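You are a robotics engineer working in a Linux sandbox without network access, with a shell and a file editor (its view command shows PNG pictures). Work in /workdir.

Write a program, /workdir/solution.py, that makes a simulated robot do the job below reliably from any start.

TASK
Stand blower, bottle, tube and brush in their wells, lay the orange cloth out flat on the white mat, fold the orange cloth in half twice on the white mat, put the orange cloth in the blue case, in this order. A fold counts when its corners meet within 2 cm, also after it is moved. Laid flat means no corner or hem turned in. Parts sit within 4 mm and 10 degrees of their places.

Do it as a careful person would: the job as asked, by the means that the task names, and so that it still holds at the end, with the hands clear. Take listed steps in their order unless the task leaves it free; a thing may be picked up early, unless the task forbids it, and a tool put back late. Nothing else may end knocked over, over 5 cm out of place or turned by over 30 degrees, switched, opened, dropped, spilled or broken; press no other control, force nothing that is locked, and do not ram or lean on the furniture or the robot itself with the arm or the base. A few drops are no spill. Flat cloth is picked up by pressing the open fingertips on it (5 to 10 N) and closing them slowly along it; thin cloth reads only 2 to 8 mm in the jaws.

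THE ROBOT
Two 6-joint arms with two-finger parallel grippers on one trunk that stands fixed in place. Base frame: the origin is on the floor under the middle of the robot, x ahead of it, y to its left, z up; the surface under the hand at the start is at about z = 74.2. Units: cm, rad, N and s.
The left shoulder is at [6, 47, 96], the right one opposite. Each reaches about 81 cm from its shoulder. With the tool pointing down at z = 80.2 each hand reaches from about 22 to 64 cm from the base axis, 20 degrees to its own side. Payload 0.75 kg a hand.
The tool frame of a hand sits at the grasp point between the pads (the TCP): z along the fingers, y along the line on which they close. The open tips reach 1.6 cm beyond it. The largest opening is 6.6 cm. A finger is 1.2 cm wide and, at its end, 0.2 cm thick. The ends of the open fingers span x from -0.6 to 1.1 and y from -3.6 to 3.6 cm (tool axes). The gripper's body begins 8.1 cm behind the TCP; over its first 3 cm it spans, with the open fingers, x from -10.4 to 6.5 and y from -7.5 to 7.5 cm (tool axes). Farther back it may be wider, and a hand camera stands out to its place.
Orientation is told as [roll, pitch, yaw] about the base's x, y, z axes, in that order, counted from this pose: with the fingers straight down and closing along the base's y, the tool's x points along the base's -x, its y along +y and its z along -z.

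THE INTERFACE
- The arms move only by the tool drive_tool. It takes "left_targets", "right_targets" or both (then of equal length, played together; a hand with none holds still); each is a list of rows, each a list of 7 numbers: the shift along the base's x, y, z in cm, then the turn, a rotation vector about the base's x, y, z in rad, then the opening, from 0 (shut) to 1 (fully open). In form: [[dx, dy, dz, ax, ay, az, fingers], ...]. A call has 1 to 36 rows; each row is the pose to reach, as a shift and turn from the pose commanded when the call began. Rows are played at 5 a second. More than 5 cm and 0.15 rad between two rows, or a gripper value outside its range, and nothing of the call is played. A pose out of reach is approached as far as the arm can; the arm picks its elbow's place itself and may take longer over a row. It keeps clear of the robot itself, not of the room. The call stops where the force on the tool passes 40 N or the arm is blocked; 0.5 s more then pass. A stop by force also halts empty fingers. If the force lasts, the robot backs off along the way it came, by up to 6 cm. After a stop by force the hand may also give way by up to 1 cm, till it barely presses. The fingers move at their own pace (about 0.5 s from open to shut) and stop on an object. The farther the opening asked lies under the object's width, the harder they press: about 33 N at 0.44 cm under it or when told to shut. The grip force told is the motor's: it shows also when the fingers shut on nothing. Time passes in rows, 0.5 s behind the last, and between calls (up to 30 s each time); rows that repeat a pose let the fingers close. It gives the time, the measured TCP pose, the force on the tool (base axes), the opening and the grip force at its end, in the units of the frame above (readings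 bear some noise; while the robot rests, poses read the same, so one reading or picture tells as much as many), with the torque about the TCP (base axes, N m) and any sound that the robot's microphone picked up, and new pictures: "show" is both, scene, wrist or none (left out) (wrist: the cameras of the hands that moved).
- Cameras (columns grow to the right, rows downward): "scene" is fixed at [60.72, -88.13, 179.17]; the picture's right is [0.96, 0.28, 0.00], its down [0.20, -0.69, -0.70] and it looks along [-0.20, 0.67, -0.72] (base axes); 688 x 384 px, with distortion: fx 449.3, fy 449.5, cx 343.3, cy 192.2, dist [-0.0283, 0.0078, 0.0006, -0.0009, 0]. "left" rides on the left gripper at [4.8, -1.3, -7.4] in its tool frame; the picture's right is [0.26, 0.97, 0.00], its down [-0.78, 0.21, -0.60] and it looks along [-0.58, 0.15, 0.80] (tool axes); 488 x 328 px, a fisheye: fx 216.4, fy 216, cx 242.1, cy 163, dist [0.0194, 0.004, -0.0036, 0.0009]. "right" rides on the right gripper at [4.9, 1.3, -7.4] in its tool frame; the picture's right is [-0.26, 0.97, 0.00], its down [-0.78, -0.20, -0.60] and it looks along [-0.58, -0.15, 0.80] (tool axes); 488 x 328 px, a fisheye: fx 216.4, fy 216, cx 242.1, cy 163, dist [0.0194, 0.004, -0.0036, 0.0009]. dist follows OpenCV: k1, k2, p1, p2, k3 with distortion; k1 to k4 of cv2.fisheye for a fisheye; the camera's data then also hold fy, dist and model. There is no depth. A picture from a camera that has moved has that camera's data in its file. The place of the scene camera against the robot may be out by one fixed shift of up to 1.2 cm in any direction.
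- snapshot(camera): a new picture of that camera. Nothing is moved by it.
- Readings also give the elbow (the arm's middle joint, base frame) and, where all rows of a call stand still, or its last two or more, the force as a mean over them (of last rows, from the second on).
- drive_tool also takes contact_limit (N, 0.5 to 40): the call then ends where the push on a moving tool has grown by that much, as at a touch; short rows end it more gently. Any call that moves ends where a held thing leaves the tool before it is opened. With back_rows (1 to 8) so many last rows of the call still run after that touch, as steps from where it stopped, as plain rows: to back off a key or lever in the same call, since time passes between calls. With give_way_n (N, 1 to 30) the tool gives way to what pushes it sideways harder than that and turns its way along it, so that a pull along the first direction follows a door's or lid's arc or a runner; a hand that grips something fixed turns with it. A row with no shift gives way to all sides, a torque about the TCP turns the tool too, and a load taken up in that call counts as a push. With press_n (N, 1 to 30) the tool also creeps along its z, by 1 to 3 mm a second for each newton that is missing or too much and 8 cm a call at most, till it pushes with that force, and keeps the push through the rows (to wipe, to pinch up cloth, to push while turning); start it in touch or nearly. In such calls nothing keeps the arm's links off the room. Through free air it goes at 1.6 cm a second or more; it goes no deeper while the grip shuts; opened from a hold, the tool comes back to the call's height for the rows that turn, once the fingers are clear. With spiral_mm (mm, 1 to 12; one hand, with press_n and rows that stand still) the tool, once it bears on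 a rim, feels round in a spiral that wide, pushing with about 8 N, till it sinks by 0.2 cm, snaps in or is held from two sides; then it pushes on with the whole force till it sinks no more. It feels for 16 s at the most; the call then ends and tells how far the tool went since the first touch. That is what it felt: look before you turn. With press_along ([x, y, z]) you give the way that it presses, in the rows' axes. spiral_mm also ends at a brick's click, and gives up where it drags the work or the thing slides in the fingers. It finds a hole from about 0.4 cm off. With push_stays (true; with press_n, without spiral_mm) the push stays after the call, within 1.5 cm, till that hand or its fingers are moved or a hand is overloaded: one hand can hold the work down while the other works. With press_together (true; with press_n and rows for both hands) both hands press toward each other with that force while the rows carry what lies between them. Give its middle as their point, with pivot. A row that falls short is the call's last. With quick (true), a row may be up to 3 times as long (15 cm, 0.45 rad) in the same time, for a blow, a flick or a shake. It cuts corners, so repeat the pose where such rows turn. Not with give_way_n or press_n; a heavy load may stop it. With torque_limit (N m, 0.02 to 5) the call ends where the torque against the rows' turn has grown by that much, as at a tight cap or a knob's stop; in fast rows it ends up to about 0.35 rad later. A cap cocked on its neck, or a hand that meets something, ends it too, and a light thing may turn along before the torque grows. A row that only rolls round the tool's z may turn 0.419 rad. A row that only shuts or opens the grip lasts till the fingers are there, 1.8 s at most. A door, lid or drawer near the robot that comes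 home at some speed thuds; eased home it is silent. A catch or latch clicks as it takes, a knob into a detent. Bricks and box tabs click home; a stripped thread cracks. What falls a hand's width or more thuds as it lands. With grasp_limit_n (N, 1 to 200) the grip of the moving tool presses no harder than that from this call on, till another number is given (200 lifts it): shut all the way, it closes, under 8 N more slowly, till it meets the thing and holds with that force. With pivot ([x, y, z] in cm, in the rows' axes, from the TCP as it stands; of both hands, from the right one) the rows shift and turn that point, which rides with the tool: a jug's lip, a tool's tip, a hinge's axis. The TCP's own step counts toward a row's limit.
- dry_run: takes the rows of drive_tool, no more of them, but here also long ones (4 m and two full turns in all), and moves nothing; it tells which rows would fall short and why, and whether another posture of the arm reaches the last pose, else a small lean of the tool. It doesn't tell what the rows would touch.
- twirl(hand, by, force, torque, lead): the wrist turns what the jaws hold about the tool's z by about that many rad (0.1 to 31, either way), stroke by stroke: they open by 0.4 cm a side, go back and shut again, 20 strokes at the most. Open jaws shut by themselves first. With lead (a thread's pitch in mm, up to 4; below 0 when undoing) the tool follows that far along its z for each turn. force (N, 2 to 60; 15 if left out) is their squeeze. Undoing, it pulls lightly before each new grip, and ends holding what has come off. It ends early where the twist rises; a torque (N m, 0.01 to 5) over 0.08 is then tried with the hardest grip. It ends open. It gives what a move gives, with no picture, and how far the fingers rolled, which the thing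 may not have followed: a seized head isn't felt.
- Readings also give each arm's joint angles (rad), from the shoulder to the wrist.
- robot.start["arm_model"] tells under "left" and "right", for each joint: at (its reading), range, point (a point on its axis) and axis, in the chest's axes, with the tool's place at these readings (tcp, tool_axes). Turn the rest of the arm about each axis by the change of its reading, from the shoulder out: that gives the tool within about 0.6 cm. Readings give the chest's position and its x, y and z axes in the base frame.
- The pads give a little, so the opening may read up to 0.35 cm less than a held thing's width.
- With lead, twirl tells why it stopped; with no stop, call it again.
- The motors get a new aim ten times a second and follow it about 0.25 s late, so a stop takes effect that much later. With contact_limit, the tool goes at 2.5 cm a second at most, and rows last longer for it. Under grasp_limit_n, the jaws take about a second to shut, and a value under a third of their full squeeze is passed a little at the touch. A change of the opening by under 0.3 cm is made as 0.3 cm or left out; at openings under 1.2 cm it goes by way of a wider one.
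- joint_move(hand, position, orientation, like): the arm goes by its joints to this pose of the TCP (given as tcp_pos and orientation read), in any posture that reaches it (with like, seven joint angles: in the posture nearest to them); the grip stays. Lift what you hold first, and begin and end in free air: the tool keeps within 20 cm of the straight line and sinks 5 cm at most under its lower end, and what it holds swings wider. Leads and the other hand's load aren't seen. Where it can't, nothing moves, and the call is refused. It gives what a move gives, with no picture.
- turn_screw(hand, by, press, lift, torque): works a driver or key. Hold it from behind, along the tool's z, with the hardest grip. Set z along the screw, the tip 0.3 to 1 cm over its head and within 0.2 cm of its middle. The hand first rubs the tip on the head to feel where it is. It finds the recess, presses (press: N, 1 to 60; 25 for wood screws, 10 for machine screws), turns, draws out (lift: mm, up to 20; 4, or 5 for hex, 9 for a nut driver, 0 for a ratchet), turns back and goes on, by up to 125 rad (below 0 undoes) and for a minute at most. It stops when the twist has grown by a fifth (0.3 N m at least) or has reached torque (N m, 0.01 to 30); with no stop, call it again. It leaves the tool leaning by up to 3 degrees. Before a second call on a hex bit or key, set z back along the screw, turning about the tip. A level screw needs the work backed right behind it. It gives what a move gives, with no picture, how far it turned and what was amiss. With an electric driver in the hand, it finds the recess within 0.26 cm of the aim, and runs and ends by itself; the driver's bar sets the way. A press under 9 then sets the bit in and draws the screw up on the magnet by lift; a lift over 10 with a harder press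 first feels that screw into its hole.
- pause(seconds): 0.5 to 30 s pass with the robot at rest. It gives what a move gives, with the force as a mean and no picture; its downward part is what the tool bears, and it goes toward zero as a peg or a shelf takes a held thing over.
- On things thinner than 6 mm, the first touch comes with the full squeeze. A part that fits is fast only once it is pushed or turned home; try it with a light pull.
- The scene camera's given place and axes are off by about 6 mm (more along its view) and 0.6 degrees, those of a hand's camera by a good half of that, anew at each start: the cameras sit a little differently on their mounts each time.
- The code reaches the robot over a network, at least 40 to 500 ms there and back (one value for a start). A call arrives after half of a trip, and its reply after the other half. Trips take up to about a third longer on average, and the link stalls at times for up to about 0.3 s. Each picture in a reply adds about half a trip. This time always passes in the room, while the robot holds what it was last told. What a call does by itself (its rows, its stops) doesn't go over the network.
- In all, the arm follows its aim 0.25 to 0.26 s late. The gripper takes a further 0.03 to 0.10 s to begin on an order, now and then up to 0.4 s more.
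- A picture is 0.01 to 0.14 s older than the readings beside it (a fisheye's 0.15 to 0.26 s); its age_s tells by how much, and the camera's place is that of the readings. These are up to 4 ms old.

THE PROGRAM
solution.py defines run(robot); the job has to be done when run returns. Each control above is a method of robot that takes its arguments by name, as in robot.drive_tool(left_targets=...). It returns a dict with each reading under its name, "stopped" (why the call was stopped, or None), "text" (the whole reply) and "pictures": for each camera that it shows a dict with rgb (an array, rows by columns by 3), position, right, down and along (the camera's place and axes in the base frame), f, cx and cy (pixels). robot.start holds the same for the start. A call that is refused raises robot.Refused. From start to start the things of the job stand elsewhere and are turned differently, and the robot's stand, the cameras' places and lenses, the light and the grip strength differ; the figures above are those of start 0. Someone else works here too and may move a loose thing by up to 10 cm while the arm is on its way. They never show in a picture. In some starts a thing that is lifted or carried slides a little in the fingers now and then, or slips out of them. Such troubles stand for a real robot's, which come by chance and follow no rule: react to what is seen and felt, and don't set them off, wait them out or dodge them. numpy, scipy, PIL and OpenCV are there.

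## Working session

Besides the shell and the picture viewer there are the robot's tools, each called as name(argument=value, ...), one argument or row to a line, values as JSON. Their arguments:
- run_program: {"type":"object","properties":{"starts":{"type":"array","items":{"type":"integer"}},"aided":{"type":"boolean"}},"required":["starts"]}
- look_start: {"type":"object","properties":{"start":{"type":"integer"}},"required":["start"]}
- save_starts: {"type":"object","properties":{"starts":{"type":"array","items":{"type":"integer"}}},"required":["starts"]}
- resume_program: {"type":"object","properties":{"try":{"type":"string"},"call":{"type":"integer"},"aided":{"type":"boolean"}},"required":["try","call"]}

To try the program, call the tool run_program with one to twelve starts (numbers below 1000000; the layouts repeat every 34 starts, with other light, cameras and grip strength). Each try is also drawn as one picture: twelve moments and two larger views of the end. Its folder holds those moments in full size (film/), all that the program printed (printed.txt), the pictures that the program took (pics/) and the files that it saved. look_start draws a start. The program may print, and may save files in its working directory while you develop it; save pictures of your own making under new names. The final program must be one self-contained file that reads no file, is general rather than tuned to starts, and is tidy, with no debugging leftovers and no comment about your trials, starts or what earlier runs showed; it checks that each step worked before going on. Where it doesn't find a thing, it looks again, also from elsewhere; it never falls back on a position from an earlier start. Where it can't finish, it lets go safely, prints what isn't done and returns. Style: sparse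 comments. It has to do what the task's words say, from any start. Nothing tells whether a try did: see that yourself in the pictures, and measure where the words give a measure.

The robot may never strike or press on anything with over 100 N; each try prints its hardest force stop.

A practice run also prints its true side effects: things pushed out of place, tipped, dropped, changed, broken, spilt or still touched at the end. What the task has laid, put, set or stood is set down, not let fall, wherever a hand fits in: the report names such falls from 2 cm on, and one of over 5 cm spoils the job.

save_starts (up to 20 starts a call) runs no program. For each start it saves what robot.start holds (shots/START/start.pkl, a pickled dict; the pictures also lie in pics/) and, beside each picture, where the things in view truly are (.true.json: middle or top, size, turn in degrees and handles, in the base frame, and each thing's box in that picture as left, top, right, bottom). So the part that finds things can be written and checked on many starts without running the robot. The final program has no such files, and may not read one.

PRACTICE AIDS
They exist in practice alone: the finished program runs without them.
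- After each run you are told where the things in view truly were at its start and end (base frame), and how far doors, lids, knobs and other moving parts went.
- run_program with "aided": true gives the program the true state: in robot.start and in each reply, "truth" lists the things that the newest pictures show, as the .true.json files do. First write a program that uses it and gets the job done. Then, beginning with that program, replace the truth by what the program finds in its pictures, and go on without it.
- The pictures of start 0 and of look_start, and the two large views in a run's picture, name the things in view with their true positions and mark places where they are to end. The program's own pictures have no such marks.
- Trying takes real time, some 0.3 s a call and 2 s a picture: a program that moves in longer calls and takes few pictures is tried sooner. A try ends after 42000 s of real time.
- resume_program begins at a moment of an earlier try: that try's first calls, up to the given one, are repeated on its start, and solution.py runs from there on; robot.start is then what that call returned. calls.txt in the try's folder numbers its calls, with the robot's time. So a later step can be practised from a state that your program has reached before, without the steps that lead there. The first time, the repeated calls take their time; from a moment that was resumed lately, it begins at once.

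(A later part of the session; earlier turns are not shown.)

View /workdir/v/a.png

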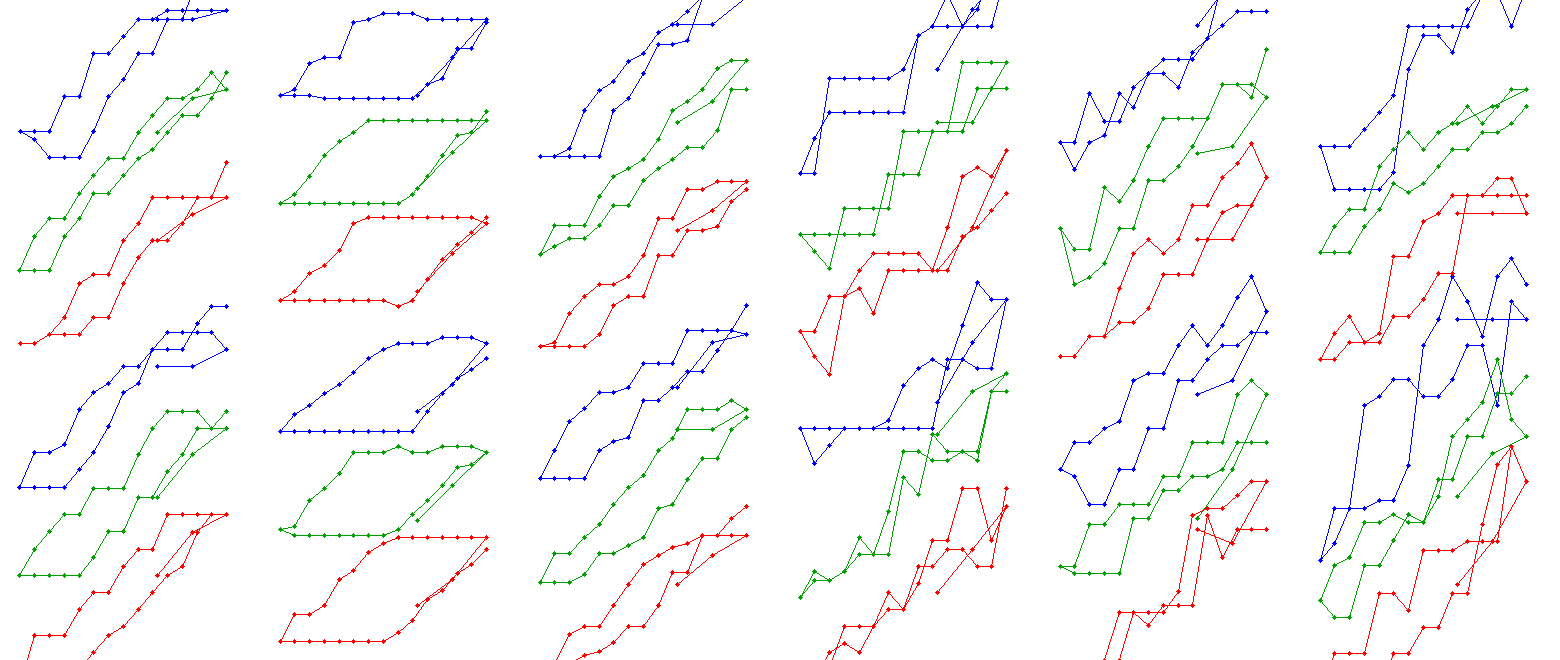

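```bash
cd /workdir && cp -r src src_bak1 && python3 - <<'E'
import re
s=open('src/a_core.py').read()
s=s.replace("FRICTION = np.array([2.5, 17.5, 8.0, 2.0, 4.5, 3.0]) / 1000","FRICTION = np.array([2.0, 19.5, 5.5, 2.0, 3.5, 1.0]) / 1000")
s=s.replace('''    def rows(self, poses, grips, gain=1.0):
        """Rows of drive_tool that take the true tool through these poses."""
        q, play = self.q, self.play
        p0, R0 = self.nominal(self.lead(q, play))
        rows, last = [], np.zeros(6)
''','''    def sweep(self, start, end, shares):
        """Poses on the way between two, swung about the shoulder and with the wrist kept off its stop."""
        ends = []
        for p, R in (start, end):
            yaw = bearing(p - self.shoulder)
            R = rot(-UP * yaw) @ R
            lean = unit(np.cross(R[:, 2], UP)) * np.arccos(np.clip(-R[2, 2], -1, 1))
            ends.append(np.r_[yaw, norm((p - self.shoulder)[:2]), p[2], lean, rotvec(rot(-lean) @ R @ TOOL_DOWN)[2]])
        change = ends[1] - ends[0]
        if abs(wrap(change[-1])) < 0.6:
            change[-1] = wrap(change[-1])
        return [(at_height(self.shoulder + x[1] * heading(x[0]), x[2]), rot(UP * x[0]) @ rot(x[3:6]) @ attitude(x[6]))
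                for x in ends[0] + np.outer(shares, change)]

    def passes(self, start, end):
        return self.reaches(*self.sweep(start, end, np.linspace(0.1, 0.9, 9)))

    def rows(self, poses, grips):
        """Rows of drive_tool that take the true tool through these poses, with the joints and their play at the end."""
        q, play = self.q, self.play
        p0, R0 = self.nominal(self.lead(q, play))
        rows, last = [], np.zeros(6)
''')
s=s.replace('''            p, R = self.nominal(self.lead(q, self.play + gain * (play - self.play)))
''','''            p, R = self.nominal(self.lead(q, play))
''')
s=s.replace('''        return rows, self.play + gain * (play - self.play)
''','''        return rows, q, play
''')
a=s.index("    def follow(self"); b=s.index("    def trace(self")
s=s[:a]+'''    def follow(self, paths, grips=None, rest=1, **options):
        """Plays equally long lists of poses, one for each arm; gives the reason for a stop, if any."""
        grips = grips or {}
        paths = {arm: list(path) + [path[-1]] * rest for arm, path in paths.items()}
        count = len(next(iter(paths.values())))
        openings = {arm: np.r_[np.linspace(arm.grip, grips.get(arm, arm.grip), count - rest + 1)[1:],
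                               [grips.get(arm, arm.grip)] * rest] for arm in paths}
        for arm, path in paths.items():
            if count > 36:
                arm.rows(path, openings[arm])
        for part in np.array_split(np.arange(count), -(-count // 36)):
            before = {arm: arm.q for arm in paths}
            plans = {arm: arm.rows([path[i] for i in part], openings[arm][part]) for arm, path in paths.items()}
            reply = self.call("drive_tool", **{arm.name + "_targets": plan[0] for arm, plan in plans.items()}, **options)
            for arm, (_, q, play) in plans.items():
                # a joint that has not moved has only taken up play
                taken_up = np.clip(play + (q - arm.q) / arm.FRICTION, -1, 1)
                arm.play = play if reply["stopped"] else np.where(np.abs(arm.q - before[arm]) > 0.005, play, taken_up)
                arm.grip = openings[arm][part[-1]]
            if reply["stopped"]:
                return reply["stopped"]
        return None

    def move(self, routes, grips=None, step=2.5, rest=1, **options):
        """Sweeps each arm through its list of poses, all in step."""
        def rows_for(arm, leg):
            poses = arm.sweep(*routes[arm][leg:leg + 2], np.linspace(0, 1, 7))
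            return 6 * max(max(norm(b[0] - a[0]) / step, norm(rotvec(b[1] @ a[1].T)) / min(0.1, 0.06 * step))
                           for a, b in zip(poses, poses[1:]))

        routes = {arm: [arm.pose] + list(route) for arm, route in routes.items()}
        paths = {arm: [] for arm in routes}
        for leg in range(len(next(iter(routes.values()))) - 1):
            shares = np.linspace(0, 1, int(max(rows_for(arm, leg) for arm in routes)) + 2)[1:]
            for arm, route in routes.items():
                paths[arm] += arm.sweep(*route[leg:leg + 2], shares)
        return self.follow(paths, grips, rest, **options)

'''+s[b:]
a=s.index("    def settle(self"); b=s.index("    def fingers(self")
s=s[:a]+'''    def lower(self, arm, pose, heights, **options):
        """Comes down towards a pose in stages, each of which corrects what friction left of the last."""
        for height in heights:
            if self.go(arm, (pose[0] + height * UP, pose[1]), step=0.8, **options):
                return False
        return True

'''+s[b:]
open('src/a_core.py','w').write(s)

s=open('src/c_things.py').read()
s=s.replace('''    def guess(self, view, mat, axes):
        """The foot and axis at which the picture's colours suit the item best, or None."""''','''    def guess(self, view, mat, level, axes):
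        """The foot and axis at which the picture's colours suit the item best, or None."""''')
s=s.replace("TABLE_Z + 0.1 + rise)","level + rise)")
a=s.index("    def find(self, views"); b=s.index("class Case:")
s=s[:a]+'''    def find(self, views, mat, ground, fallen=False):
        """Looks for the item all over the pictures, with fallen also on its side; keeps its place if it is made out."""
        standing = [UP], 0.0, 2 * np.eye(6)[:2]
        lying = [heading(a) for a in np.arange(0, 2 * np.pi, 0.13)], self.width / 2, np.diag([2, 2, 0.2, 0.05, 0.05, 0.3])
        kinds = itertools.product((standing, lying), (MAT_Z, Case.FOAM)) if fallen else [(standing, MAT_Z)]
        best = (0.0, None)
        for ((axes, rise, freedom), level), view in itertools.product(kinds, views):
            guess = self.guess(view, mat, level, axes)
            if guess:
                z = ground(self, guess[0] + 0.4 * self.top * guess[1])
                if abs(z - level) < 1:
                    shares, *place = self.match(views, at_height(guess[0], z + rise), guess[1], freedom)
                    if shares.max() > 0.3 and shares.sum() > best[0]:
                        best = shares.sum(), place
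        self.share = best[0]  #D
        if best[1]:
            self.foot, self.axis = best[1]
        return bool(best[1])


'''+s[b:]
open('src/c_things.py','w').write(s)

s=open('src/d_items.py').read()
a=s.index("    def locate(self"); 
s=s[:a]+'''    def ground(self, item, point):
        """The height of what the item rests on at this point."""
        if self.case.gap(point) > 0:
            return self.mat.ground(point)
        on_foam = self.case.local(point)[0] > Case.HALF and norm((point - self.case.well(item))[:2]) > 1.2
        return Case.FOAM if on_foam else Case.FLOOR

    def find(self, item, views, fallen=False):
        return item.find(views, self.mat, self.ground, fallen or not item.upright)

    def locate(self, item, fallen=False):
        """Finds the item, and on the way the others that stand about."""
        views = []
        for view in self.lookouts(item.foot):
            views = views[-1:] + [view]
            self.note_heap(view)
            found = [other for other in self.items if other not in self.packed and self.find(other, views, fallen and other is item)]
            log("locate", item.name, [(o.name, o.foot, o.axis[2].round(1), round(o.share, 2)) for o in found])  #D
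            if item in found and len(views) == 2:
                return
            fallen = fallen or (item.foot is not None and len(views) == 2)
        if fallen:
            raise Trouble(f"the {item.name} is nowhere to be seen")
        self.locate(item, True)

    def see_case(self, view):
        """Keeps the case's place if the picture shows it well enough."""
        free = [item.name for item in self.items if item not in self.packed] or list(Case.WELLS)
        for guess in (lambda: self.case, lambda: Case.guess(view, self.mat)):
            case = guess()
            if case:
                share, case = case.matched(view, free)
                log("  case", case.place, round(share, 2))  #D
                if share > 0.6:
                    self.case = case
                    for item in self.packed:
                        item.foot = case.well(item)
                    return True
        return False

    def locate_case(self):
        for height, swing in ((24, 0), (34, 0.6), (34, -0.6)):
            rough = self.case if self.case and not swing else Case.guess(self.scene(), self.mat)
            target = rough.point(Case.END - 3, 0, 0) if rough else self.mat.point(5, -30)
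            view = self.look_at(self.right, target, height, swing)
            if view and self.see_case(view):
                return
        raise Trouble("the case's wells are not to be seen")

    # -- planning

    def room(self, pose):
        """How far the hand's body keeps from the table, the case and the walls."""
        corners = pose[0] + HAND_CORNERS @ pose[1].T
        x, y = self.mat.local(corners).T
        below = np.where(self.case.gap(corners) < 5, Case.RIM - 1.5, TABLE_Z) if self.case else Case.RIM
        return min(FAR_WALL - x.max(), SIDE_WALL - y.max(), np.min(corners[:, 2] - below))

    def obstacles(self, but=None):
        return np.vstack([self.heap] + [item.spheres() for item in self.items if item is not but and item.foot is not None])

    @staticmethod
    def opening_for(item):
        return min(FULL_OPEN, item.width + 2.2)

    @staticmethod
    def grasp_pose(item, foot, yaw, tilt):
        R = attitude(yaw, tilt)
        return foot + item.hold * UP - R @ PAD, R

    @staticmethod
    def stand_off(item, pose):
        p, R = pose
        return p + (item.top - item.hold + 3) * UP - (3 + 5 * norm(R[:2, 2])) * np.cross(R[:, 1], UP), R

    def clearance(self, pose, above, opening, balls):
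        gaps = [hand_gap((pose[0] + s * (above[0] - pose[0]), pose[1]), opening, balls) for s in (0, 0.3, 0.6, 1)]
        return min(*gaps, self.room(pose) - 1)

    def approach(self, arm, item, foot, tilts, opening, margin=0.0):
        """The clearest (yaw, tilt) at which the hand can hold the item standing at foot, or None."""
        balls, radial, options = self.obstacles(item), bearing(foot - arm.shoulder), []
        for swing, tilt in itertools.product(np.linspace(-1.5, 1.5, 21), tilts):
            pose = self.grasp_pose(item, foot, radial + swing, tilt)
            if arm.reach(pose) < EASY_REACH + 0.8 - margin:
                above = self.stand_off(item, pose)
                gap = self.clearance(pose, above, opening, balls)
                if gap > 0.5 + 0.2 * margin:
                    cost = 2 * abs(tilt) + 0.2 * abs(swing) + 1.5 * max(0, 1.8 - gap) + 0.2 * max(0, arm.reach(pose) - 55)
                    options.append((cost, radial + swing, tilt, pose, above))
        for _, yaw, tilt, pose, above in sorted(options, key=lambda option: option[0]):
            if arm.reaches(pose, above):
                return yaw, tilt
        return None

    def mat_places(self, item, cost):
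        """Places on the mat, the least crowded and costly first."""
        balls = self.obstacles(item)

        def crowding(foot):
            return max(0, 15 - np.min(norm((balls[:, :3] - foot)[:, :2]), initial=15)) + max(0, 8 - self.case.gap(foot))

        places = [self.mat.point(x, y) for x in np.arange(-16.5, 17, 1.5) for y in np.arange(-16.5, 17, 1.5)]
        return sorted(places, key=lambda foot: crowding(foot) + cost(foot))

    def free_place(self, arm, item, tilt, start, aside=False):
        """A place on the mat with the hand's yaw there: out of the way, or where the right hand can take the item."""
        def cost(foot):
            own = arm.reach(self.grasp_pose(item, foot, bearing(foot - arm.shoulder), tilt))
            right = 0 if aside else norm((foot - self.right.shoulder)[:2])
            return max(0, own - 55) + max(0, right - 53) + 0.2 * norm(foot - self.mat.point(-6, 14 if aside else -4))

        for foot in self.mat_places(item, cost)[:400:2]:
            way = self.approach(arm, item, foot, [tilt], self.opening_for(item), 1.0)
            if way and arm.passes(start, self.grasp_pose(item, foot + 3 * UP, *way)):
                return foot, way[0]
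        raise Trouble(f"there is no room on the mat for the {item.name}")

    def way_to_well(self, item):
        """How the right hand takes the item so that it can also stand it in its well, or None."""
        for margin, tilt in itertools.product((1.5, 0.5), np.arange(0, 0.75, 0.1)):
            way = self.approach(self.right, item, item.foot, [tilt], self.opening_for(item))
            if way and self.approach(self.right, item, self.case.well(item), [tilt], item.width + 0.9, margin):
                return way
        return None

    # -- holding

    def close_on(self, arm, item):
        width = 2 * item.radius(item.hold)
        self.fingers({arm: min(1.0, (width + 0.5) / FULL_OPEN)})
        self.fingers({arm: 0.0}, rows=1, grasp_limit_n=item.squeeze)
        self.fingers({arm: 0.0}, rows=1)
        p, R = arm.pose
        foot, axis = (item.foot - p) @ R, item.axis @ R
        self.held = foot * [1, 0, 1], unit(axis * [1, 0, 1])
        log("  closed", arm.opening, self.reading[arm.name + "_grasp_force"], foot, axis)  #D
        self.check_grip(arm, item)

    def check_grip(self, arm, item):
        if arm.opening < item.radius(item.hold):
            p, R = arm.pose
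            item.foot = at_height(p + R @ self.held[0], TABLE_Z)
            raise Lost(f"the {item.name} is not in the hand")

    def inspect(self, arm, item):
        """Sees whether the item has slid or swung in the fingers; gives the picture."""
        self.check_grip(arm, item)
        view = self.look(arm)
        p, R = view.tool
        foot, axis, zero = p + R @ self.held[0], R @ self.held[1], np.zeros(3)
        slide, side = np.r_[axis, zero], np.r_[0.04 * R[:, 1], zero]
        swing = [np.r_[0.15 * np.cross(axis, R[:, 1]), zero], np.r_[zero, 0.08 * R[:, 1]]]
        squash = np.eye(3) - np.outer(R[:, 1], R[:, 1]) * np.clip(1 - (view.opening + 0.36) / item.width, 0, 0.3)
        fits = [item.match([view], foot, axis, np.array(freedom), reaches, squash) for freedom, reaches in (
            ([0.1 * slide, side], (3, 1.5)), ([0.8 * slide, side], (16, 8, 3, 1.5)), ([0.8 * slide, side, *swing], (16, 8, 3, 1.5)))]
        best = np.argmax([fit[0][0] - handicap for fit, handicap in zip(fits, (0, 0.1, 0.2))])
        log("  held", view.opening, np.array([f[0][0] for f in fits]), best, (fits[2][1] - foot) @ R, (fits[2][2] - axis) @ R, tr(self, item, foot))  #D
        if best and fits[best][0][0] > 0.35:
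            self.held = (fits[best][1] - p) @ R, fits[best][2] @ R
        return view

    def pick(self, arm, item, pose_for, above):
        """Takes the item at the pose that pose_for gives for it, coming from above."""
        self.take_turn(arm)
        self.rise(arm)
        self.go(arm, (at_height(above[0], max(above[0][2], 89)), above[1]), above, grip=1.0, step=3, rest=2)
        view, foot, axis = self.look(arm), item.foot, item.axis
        if not self.find(item, [view]) or norm(item.foot - foot) + 3 * norm(item.axis - axis) > 1.2:
            raise Lost(f"the {item.name} is not where it was")
        log("  before", item.foot - foot, round(item.share, 2), tr(self, item, item.foot))  #D
        p, R = pose_for(item)
        self.fingers({arm: self.opening_for(item) / FULL_OPEN}, rows=1)
        if self.go(arm, (p + 3 * UP, R), (p + 1.2 * UP, R), step=1.5, contact_limit=14):
            raise Lost(f"something is in the way to the {item.name}")
        shares, foot, _ = item.match([self.look(arm)], item.foot, item.axis, 0.3 * np.eye(6)[:2])
        log("  around", foot - item.foot, shares, tr(self, item, foot), arm.pose[0] - p)  #D
        if shares[0] < 0.15:
            raise Lost(f"the {item.name} is not between the fingers")
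        item.foot = foot
        self.lower(arm, pose_for(item), (0.7, 0.3, 0))
        self.close_on(arm, item)

    def pick_standing(self, arm, item, yaw, tilt):
        def pose_for(item):
            return self.grasp_pose(item, item.foot, yaw, tilt)

        self.pick(arm, item, pose_for, self.stand_off(item, pose_for(item)))

    def holding_pose(self, foot, yaw):
        """The pose at which the held item stands upright with its foot there."""
        in_hand, axis = self.held
        R = attitude(yaw, np.arctan2(-axis[0], -axis[2]))
        return foot - R @ in_hand, R

    def foot_in(self, pose):
        return pose[0] + pose[1] @ self.held[0]

    def carry(self, arm, item, goal, lowest):
        """Takes the item to above a pose, its foot at lowest or as much higher as what is in the way needs."""
        start, balls = arm.pose, self.obstacles(item)
        for z in np.arange(lowest, TABLE_Z + 15, 1.5):
            ends = [(p + (z - self.foot_in((p, R))[2]) * UP, R) for p, R in (start, goal)]
            poses = arm.sweep(*ends, np.linspace(0.08, 0.92, 22))
            feet = np.array([self.foot_in(pose) for pose in poses])
            beside = norm(feet[:, None, :2] - balls[:, :2]) - (item.width / 2 if item.upright else item.top)
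            if (np.min(np.maximum(beside, z - balls[:, 2]) - balls[:, 3], initial=9) > 1.5
                    and np.all(feet[:, 2] > np.where(self.case.gap(feet) < item.width, Case.RIM, MAT_Z) + 1.5)
                    and min(hand_gap(pose, arm.opening, balls) for pose in poses) > 1.2):
                break
        log("  carry at", z, self.foot_in(goal))  #D
        self.go(arm, ends[0], step=1.5)
        self.inspect(arm, item)
        self.go(arm, ends[1], step=2, rest=2)

    def let_go(self, arm, item, opening):
        self.fingers({arm: min(1.0, (arm.opening + 0.7) / FULL_OPEN)}, rows=1)
        self.fingers({arm: min(1.0, opening / FULL_OPEN)}, rows=1, grasp_limit_n=200)
        self.held, (p, R) = None, arm.pose
        self.go(arm, (p + 2.5 * UP, R), self.stand_off(item, (p, R)), step=1.5)

    def set_down(self, arm, item, foot, yaw):
        self.carry(arm, item, self.holding_pose(foot, yaw), MAT_Z + 2)
        self.inspect(arm, item)
        self.lower(arm, self.holding_pose(foot, yaw), (1.1, 0.6))
        self.go(arm, self.holding_pose(foot - 0.2 * UP, yaw), step=0.3, contact_limit=9)
        log("  set", self.foot_in(arm.pose) - foot, arm.force, tr(self, item, foot))  #D
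        item.foot, item.axis = at_height(self.foot_in(arm.pose), MAT_Z), UP
        self.let_go(arm, item, self.opening_for(item))

    def put_back(self, arm, item):
        tilt = np.arctan2(-self.held[1][0], -self.held[1][2])
        self.set_down(arm, item, *self.free_place(arm, item, tilt, arm.pose))

    # -- the wells

    def insert(self, item):
        """Stands the held item in its well; gives whether it went in."""
        arm = self.right
        for _ in range(6):
            well = self.case.well(item)
            way = self.approach(arm, item, well, [np.arctan2(-self.held[1][0], -self.held[1][2])], item.width + 0.9)
            if not way:
                break
            yaw = way[0]
            self.carry(arm, item, self.holding_pose(well + heading(yaw), yaw), Case.RIM + 3)
            if not self.see_case(self.inspect(arm, item)):
                self.go(arm, (arm.pose[0] + 8 * UP, arm.pose[1]), rest=2)
                self.see_case(self.inspect(arm, item))
                continue
            if norm(self.case.well(item) - well) > 1.0:
                continue
            well = self.case.well(item)
            rim = at_height(well, Case.FOAM)
            self.lower(arm, self.holding_pose(rim, yaw), (2.0, 1.2, 0.7, 0.35))
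            log("  over", self.foot_in(arm.pose) - rim, tr(self, item, self.foot_in(arm.pose)), arm.force)  #D
            stopped = self.go(arm, self.holding_pose(rim - 1.1 * UP, yaw), step=0.3, contact_limit=9)
            log("  in", bool(stopped), self.foot_in(arm.pose) - rim, arm.force)  #D
            if self.foot_in(arm.pose)[2] > Case.FOAM - 0.6:
                reply = self.call("drive_tool", right_targets=[[0.0] * 7] * 3, press_n=6, press_along=[0, 0, -1], spiral_mm=4)
                log("  spiral", reply["text"].split("t:")[0][:200], reply["stopped"], self.foot_in(arm.pose) - rim, arm.force, reply["t"])  #D
            self.inspect(arm, item)
            if self.foot_in(arm.pose)[2] < Case.FOAM - 0.6:
                if self.foot_in(arm.pose)[2] > Case.FLOOR + 0.25:
                    self.go(arm, self.holding_pose(well - 0.1 * UP, yaw), step=0.5, contact_limit=10)
                log("  home", self.foot_in(arm.pose) - well, arm.force, tr(self, item, well))  #D
                item.foot, item.axis = well, UP
                self.let_go(arm, item, item.width + 0.9)
                return True
        self.put_back(arm, item)
        return False

    def in_well(self, item):
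        self.fingers({self.right: 1.0}, rows=1)
        view, well = self.look(self.right), self.case.well(item)
        shares, foot, _ = item.match([view], well, UP, 0.5 * np.eye(6)[:2])
        log("  in well", shares, foot - well, tr(self, item, well))  #D
        return shares[0] > 0.25 and norm(foot - well) < 0.6

    # -- fallen items

    def lying_pose(self, item, foot, axis, R):
        p = foot + item.hold * axis - R @ PAD
        lowest = (p + R @ TIP)[2] - 0.5 * abs(R[2, 0])
        return p + max(0, self.ground(item, p) + 0.15 - lowest) * UP, R

    def lying_grasp(self, arm, item, foot, axis, attitudes):
        """The first of these attitudes at which the hand can take the item lying there, or None."""
        balls = np.vstack([self.obstacles(item), self.case.spheres()])
        for R in attitudes:
            pose = self.lying_pose(item, foot, axis, R)
            above = pose[0] + 9 * UP, R
            if self.clearance(pose, above, item.width + 1.5, balls) > 0.2 and arm.reaches(pose, above):
                return R
        return None

    def pick_lying(self, arm, item, R):
        def pose_for(item):
            return self.lying_pose(item, item.foot, item.axis, R)

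        self.pick(arm, item, pose_for, (pose_for(item)[0] + 9 * UP, R))

    def stand_up(self, item):
        """A hand that leans over the item's top swings it upright; where none can, the item is first laid better."""
        def over_the_top(axis):
            return [attitude(bearing(axis), lean) for lean in (-0.6, -0.52)]

        arms = sorted(self.arms, key=lambda arm: norm(item.foot - arm.shoulder))
        for arm in arms:
            R = self.lying_grasp(arm, item, item.foot, item.axis, over_the_top(item.axis))
            if R is not None:
                self.pick_lying(arm, item, R)
                return self.put_back(arm, item)
        leans = sorted(itertools.product(np.arange(-0.4, 0.66, 0.1), (0, 0.3, -0.3, 0.6, -0.6), (0, np.pi)),
                       key=lambda option: abs(option[0]) + 2 * abs(option[1]))
        for arm in arms:
            R = self.lying_grasp(arm, item, item.foot, item.axis, [attitude(bearing(item.axis) + skew + flip, lean) for lean, skew, flip in leans])
            if R is not None:
                return self.lay_better(arm, item, R, over_the_top)
        raise Trouble(f"the fallen {item.name} is out of reach")

    def lay_better(self, arm, item, R, attitudes_for):
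        along = np.cross(R[:, 1], UP) * np.sign(np.cross(R[:, 1], UP) @ item.axis)
        start = item.foot + item.hold * item.axis + 4 * UP, R
        for middle in self.mat_places(item, lambda place: 0.3 * norm(place - self.mat.point(-10, 7 * arm.side)))[:60]:
            for swing in (0, 0.5, -0.5, 1.0, -1.0, 1.4, -1.4, 1.9, -1.9):
                axis = heading(bearing(middle - arm.shoulder) + swing)
                foot = middle + item.width / 2 * UP - item.hold * axis
                goal = self.lying_pose(item, foot, axis, rot(UP * (bearing(axis) - bearing(along))) @ R)
                if (self.lying_grasp(arm, item, foot, axis, attitudes_for(axis)) is not None
                        and self.lying_grasp(arm, item, foot, axis, [goal[1]]) is not None and arm.passes(start, goal)):
                    self.pick_lying(arm, item, R)
                    self.carry(arm, item, goal, MAT_Z + item.width / 2 + 2)
                    self.lower(arm, goal, (1.0, 0.4, -0.1), contact_limit=10)
                    item.foot, item.axis = foot, axis
                    return self.let_go(arm, item, self.opening_for(item))
        raise Trouble(f"there is no room on the mat for the fallen {item.name}")

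    # -- the whole way of an item

    def fetch(self, item):
        """The left hand brings the item to the mat, or else sets aside what hems it in; gives whether it was the item."""
        others = [other for other in self.items if other not in self.packed and other.foot is not None and other.upright]
        for thing in sorted(others, key=lambda other: norm(other.foot - item.foot)):
            way = self.approach(self.left, thing, thing.foot, np.arange(0, 1.05, 0.1), self.opening_for(thing), 0.8)
            if way:
                start = self.grasp_pose(thing, thing.foot + 3 * UP, *way)
                foot, yaw = self.free_place(self.left, thing, way[1], start, thing is not item)
                log(thing.name, "left", way, foot, yaw)  #D
                self.pick_standing(self.left, thing, *way)
                self.set_down(self.left, thing, foot, yaw)
                return thing is item
        raise Trouble(f"the {item.name} is out of reach")

    def pack(self, item):
        seen = False
        for _ in range(14):
            try:
                if not seen:
                    self.locate(item)
                seen = False
                if not item.upright:
                    self.stand_up(item)
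                elif norm(item.foot - self.case.well(item)) < 1.2:
                    return self.packed.append(item)
                elif way := self.way_to_well(item):
                    log(item.name, "way", way, self.reading["t"])  #D
                    self.pick_standing(self.right, item, *way)
                    if self.insert(item) and self.in_well(item):
                        return self.packed.append(item)
                    self.locate_case()
                else:
                    seen = self.fetch(item)
            except Lost as lost:
                log("LOST", lost, self.reading["t"])  #D
                self.held = None
                self.fingers({arm: max(arm.grip, 0.5) for arm in self.arms}, grasp_limit_n=200)
        raise Trouble(f"the {item.name} is not in its well")
'''
open('src/d_items.py','w').write(s)
s=open('src/c_things.py').read()
s=s.replace('''    @classmethod
    def guess(cls, view, mat):
        grid = Grid(mat.point(0, -25)''','''    def spheres(self):
        """Balls along the tops of the walls."""
        along, across = np.arange(-self.HALF, self.END, 0.8), np.arange(-self.HALF, self.HALF, 0.8)
        walls = [(x, y) for x in along for y in (-self.HALF, self.HALF)] + [(x, y) for y in across for x in (-self.HALF, self.HALF, self.END)]
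        return np.array([[*self.point(x, y, self.RIM - 0.3), 0.3] for x, y in walls])

    @classmethod
    def guess(cls, view, mat):
        grid = Grid(mat.point(0, -25)''')
open('src/c_things.py','w').write(s)
E
./build.sh e13.py && cat > t.py <<'E'
from lib import *
for run in ('027_start13','027_start18'):
    c=restore(ItemHands,None,f'runs/{run}/packed'); c.packed=[]; c.heap=np.zeros((0,4))
    for it in c.items: it.foot=None
    print('mat',c.mat.centre)
    a=c.left; A=a.pose; B=c.radial(a,c.mat.point(-8,0,8),.3,2.0); P=a.sweep(A,B,[0,1]); print(np.abs(P[0][1]-A[1]).max(),np.abs(P[1][1]-B[1]).max(),P[1][0]-B[0])
    for it in (c.items[0],c.items[3]):
      for arm in c.arms:
        for lean in (-.6,-.52):
            t=time.time()
            ok=[]
            for sw in np.arange(-3,3.1,.5):
                m=c.mat.point(-10,7*arm.side); ax=heading(bearing(m-arm.shoulder)+sw); it.axis=ax; foot=m+it.width/2*UP-it.hold*ax
                R=c.lying_grasp(arm,it,foot,ax,[attitude(bearing(ax),lean)]); 
                if R is not None: ok.append(float(sw)); st=(m+4*UP,R)
            try: f=c.free_place(arm,it,lean+np.pi/2,st) if ok else None
            except Trouble as e: f=e
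            print(it.name,arm.name,lean,ok,f,round(time.time()-t,1))
E
python3 t.py
```

```text
mat [48.58  1.1  74.2 ]
9.862007044336707e-13 8.816836150060681e-13 [0. 0. 0.]
blower left -0.6 [-2.5, -2.0, -1.5, -1.0, 1.0, 1.5, 2.0, 2.5] there is no room on the mat for the blower 0.8
blower left -0.52 [-3.0, -2.5, -2.0, -1.5, -1.0, 1.0, 1.5, 2.0, 2.5, 3.0] there is no room on the mat for the blower 0.7
blower right -0.6 [-2.5, -2.0, -1.5, 1.5, 2.0, 2.5] there is no room on the mat for the blower 0.8
blower right -0.52 [-3.0, -2.5, -2.0, -1.5, 1.5, 2.0, 2.5, 3.0] there is no room on the mat for the blower 0.8
brush left -0.6 [-2.5, -2.0, -1.5, 1.5, 2.0, 2.5] (array([39.58, -6.4 , 74.2 ]), np.float64(-1.1594186359978071)) 0.1
brush left -0.52 [-3.0, -2.5, -2.0, -1.5, -1.0, 1.0, 1.5, 2.0, 2.5, 3.0] (array([39.58, -6.4 , 74.2 ]), np.float64(-1.309418635997807)) 0.1
brush right -0.6 [1.5, 2.0] (array([39.58, -6.4 , 74.2 ]), np.float64(0.579412296187056)) 0.1
brush right -0.52 [-3.0, -2.5, -2.0, -1.5, 1.5, 2.0, 2.5, 3.0] (array([39.58, -6.4 , 74.2 ]), np.float64(0.579412296187056)) 0.1
mat [38.58 10.88 74.2 ]
8.956932417980568e-13 8.816836150060681e-13 [0. 0. 0.]
blower left -0.6 [-2.5, -2.0, -1.5, -1.0, -0.5, 0.0, 0.5, 1.0, 1.5, 2.0, 2.5] there is no room on the mat for the blower 1.1
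blower left -0.52 [-2.5, -2.0, -1.5, -1.0, -0.5, 0.0, 0.5, 1.0, 1.5, 2.0, 2.5] there is no room on the mat for the blower 1.1
blower right -0.6 [-2.5, -2.0, -1.5, 1.5, 2.0, 2.5] there is no room on the mat for the blower 0.8
blower right -0.52 [-3.0, -2.5, -2.0, -1.5, 1.5, 2.0, 2.5, 3.0] there is no room on the mat for the blower 0.8
brush left -0.6 [-2.5, -2.0, -1.5, -1.0, -0.5, 0.0, 0.5, 1.0, 1.5, 2.0, 2.5] (array([29.58,  0.38, 74.2 ]), np.float64(-1.402925006772336)) 0.1
brush left -0.52 [-2.5, -2.0, -1.5, -1.0, -0.5, 0.0, 0.5, 1.0, 1.5, 2.0, 2.5] (array([29.58,  0.38, 74.2 ]), np.float64(-1.402925006772336)) 0.1
brush right -0.6 [2.0] (array([29.58,  0.38, 74.2 ]), np.float64(0.6589711545799612)) 0.1
brush right -0.52 [-3.0, -2.5, -2.0, -1.5, 1.5, 2.0, 2.5, 3.0] (array([29.58,  0.38, 74.2 ]), np.float64(0.6589711545799612)) 0.1
```

```bash
cd /workdir && sed -i 's/for lean in (-0.6, -0.52)\]/for lean in (-0.72, -0.62, -0.52)]/' src/d_items.py && ./build.sh e13.py && cat > t.py <<'E'
from lib import *
c=restore(ItemHands,None,f'runs/027_start13/packed'); a=c.left
print(a.limits)
for z in (0,15,30,42):
    row=[]
    for r in (20,25,30,36,42,50,58,64,70,74):
        p=at_height(a.shoulder+r*heading(-.6),74+z); P=a.hand(p,np.pi/2-.6); q=a.inverse(*P)
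        row.append(f"{r}:{np.arccos(-P[1][2,2]):.2f}/"+('None' if q is None else f'{q[4]:.2f}'))
    print(z,*row)
E
python3 t.py
```

```text
[[-3.05  3.05]
 [-1.82  1.22]
 [ 0.03  3.11]
 [-3.05  3.05]
 [-1.83  2.2 ]
 [-3.05  3.05]]
0 20:0.00/0.31 25:0.00/0.41 30:0.00/0.51 36:0.00/0.63 42:0.00/0.77 50:0.00/0.98 58:0.03/1.24 64:0.31/0.95 70:0.63/None 74:0.93/None
15 20:0.00/1.04 25:0.00/1.02 30:0.00/1.04 36:0.00/1.09 42:0.00/1.17 50:0.00/1.33 58:0.11/1.41 64:0.38/1.13 70:0.67/0.78 74:0.90/0.48
30 20:0.00/1.61 25:0.00/1.56 30:0.00/1.55 36:0.00/1.57 42:0.00/1.64 50:0.03/1.77 58:0.37/1.41 64:0.62/1.11 70:0.89/0.77 74:1.10/0.48
42 20:0.00/1.99 25:0.00/1.96 30:0.00/1.96 36:0.00/2.00 42:0.10/1.97 50:0.41/1.63 58:0.69/1.28 64:0.91/0.98 70:1.18/0.61 74:1.30/0.53
```

```bash
cd /workdir && cat > t.py <<'E'
from lib import *
c=restore(ItemHands,None,f'runs/027_start13/packed'); a=c.left
print(a.errors[:13], c.right.errors[:13]); a.limits[1,1]=1.6
for r in (58,62,64,66,68,70,72,74):
    row=[]
    for t in (.2,.4,.5,.6,.7,.8,.9):
        R=attitude(-.6,t); p=at_height(a.shoulder+r*heading(-.6),74.2)-R@TIP; q=a.inverse(p,R)
        row.append(f"{t}:"+('  None   ' if q is None else f'{q[1]:.2f},{q[4]:.2f}'))
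    print(r,*row)
E
python3 t.py
```

```text
[ 0.   -0.    0.01 -0.01 -0.02 -0.02 -0.01 -0.    0.19  0.   -0.   -0.03  0.05] [-0.01  0.   -0.01  0.03  0.   -0.01 -0.12 -0.03 -0.29 -0.   -0.    0.04 -0.12]
58 0.2:0.92,0.90 0.4:0.82,0.54 0.5:0.79,0.37 0.6:0.77,0.19 0.7:  None    0.8:0.77,-0.15 0.9:0.78,-0.32
62 0.2:1.10,1.08 0.4:0.94,0.67 0.5:0.90,0.49 0.6:0.87,0.31 0.7:0.85,0.13 0.8:0.85,-0.04 0.9:0.86,-0.21
64 0.2:1.24,1.23 0.4:1.02,0.75 0.5:0.96,0.56 0.6:0.93,0.37 0.7:0.91,0.20 0.8:  None    0.9:0.90,-0.15
66 0.2:  None    0.4:1.11,0.85 0.5:1.04,0.64 0.6:0.99,0.45 0.7:0.96,0.26 0.8:0.95,0.09 0.9:0.95,-0.08
68 0.2:  None    0.4:1.26,1.00 0.5:1.13,0.74 0.6:1.07,0.53 0.7:1.03,0.34 0.8:1.01,0.16 0.9:1.00,-0.02
70 0.2:  None    0.4:  None    0.5:1.28,0.89 0.6:1.17,0.63 0.7:1.11,0.43 0.8:1.08,0.24 0.9:1.06,0.06
72 0.2:  None    0.4:  None    0.5:  None    0.6:  None    0.7:1.21,0.54 0.8:1.16,0.33 0.9:1.14,0.14
74 0.2:  None    0.4:  None    0.5:  None    0.6:  None    0.7:  None    0.8:1.27,0.45 0.9:1.22,0.24
```

```bash
cd /workdir && cat > t.py <<'E'
import json,glob,collections
d=collections.defaultdict(list)
for s in range(34):
    T={t['name']:t for t in json.load(open(glob.glob(f'shots/{s}/pics/*scene.true.json')[0]))['things']}
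    d[tuple(T['white mat']['top'][:2])].append(s)
for k in sorted(d): print(k,d[k])
E
python3 t.py; grep -n "own" runs/012_start13/log.txt runs/018_start13/log.txt | tail -8 | cut -c1-220
```

```text
(38.5, 1.0) [1, 12, 17, 29]
(38.5, 6.0) [11]
(38.5, 11.0) [18]
(43.5, 1.0) [14, 22, 24, 26, 27]
(43.5, 6.0) [0, 3, 4, 19, 21, 25, 30, 32]
(48.5, 1.0) [2, 5, 6, 7, 8, 10, 13, 15, 16, 20, 23, 28, 31, 33]
(53.5, 1.0) [9]
runs/018_start13/log.txt:1:2  215.1 48 own [[32.6, 18.1, 74.6], [33.0, -10.5, 75.7], [35.2, -11.1, 74.3], [32.8, 17.9, 74.4]] open 0.5 top 76.6 6.59 6.59
runs/018_start13/log.txt:2:  down [ 0.16 -0.21 -0.21 74.54  7.  ] [ 0.1   0.06 -0.15 74.54  6.4 ]
runs/018_start13/log.txt:3:  pinched [0.28, 0.21] 232.4 own [[34.3, 17.1, 74.7], [32.3, -8.3, 75.5], [34.9, -10.5, 74.3], [34.6, 17.7, 74.5]] open 0.46 top 76.1
runs/018_start13/log.txt:4:5 pinched 232.4 88 own [[34.3, 17.1, 74.7], [32.3, -8.3, 75.5], [34.9, -10.5, 74.3], [34.6, 17.7, 74.5]] open 0.46 top 76.1 0.28 0.21
runs/018_start13/log.txt:6:6 top 237.3 104 own [[33.0, -3.8, 77.4], [32.3, -6.2, 77.9], [40.3, -2.7, 74.3], [41.6, 0.1, 74.4]] open 0.12 top 92.0 0.28 0.2
runs/018_start13/log.txt:8:7 down 241.2 117 own [[33.1, -1.3, 74.3], [35.2, -1.7, 74.3], [40.5, -2.8, 74.3], [41.3, 0.2, 74.3]] open 0.28 top 78.9 0.28 0.2
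runs/018_start13/log.txt:10:8 up 250.2 133 own [[33.1, -1.3, 74.3], [33.6, -1.7, 74.5], [40.5, -2.8, 74.3], [41.3, 0.2, 74.3]] open 0.3 top 78.5 2.28 2.3
runs/018_start13/log.txt:11:11  257.8 139 own [[33.1, -1.3, 74.3], [33.6, -1.7, 74.5], [40.5, -2.8, 74.3], [41.3, 0.2, 74.3]] open 0.3 top 78.5 6.58 6.4
```

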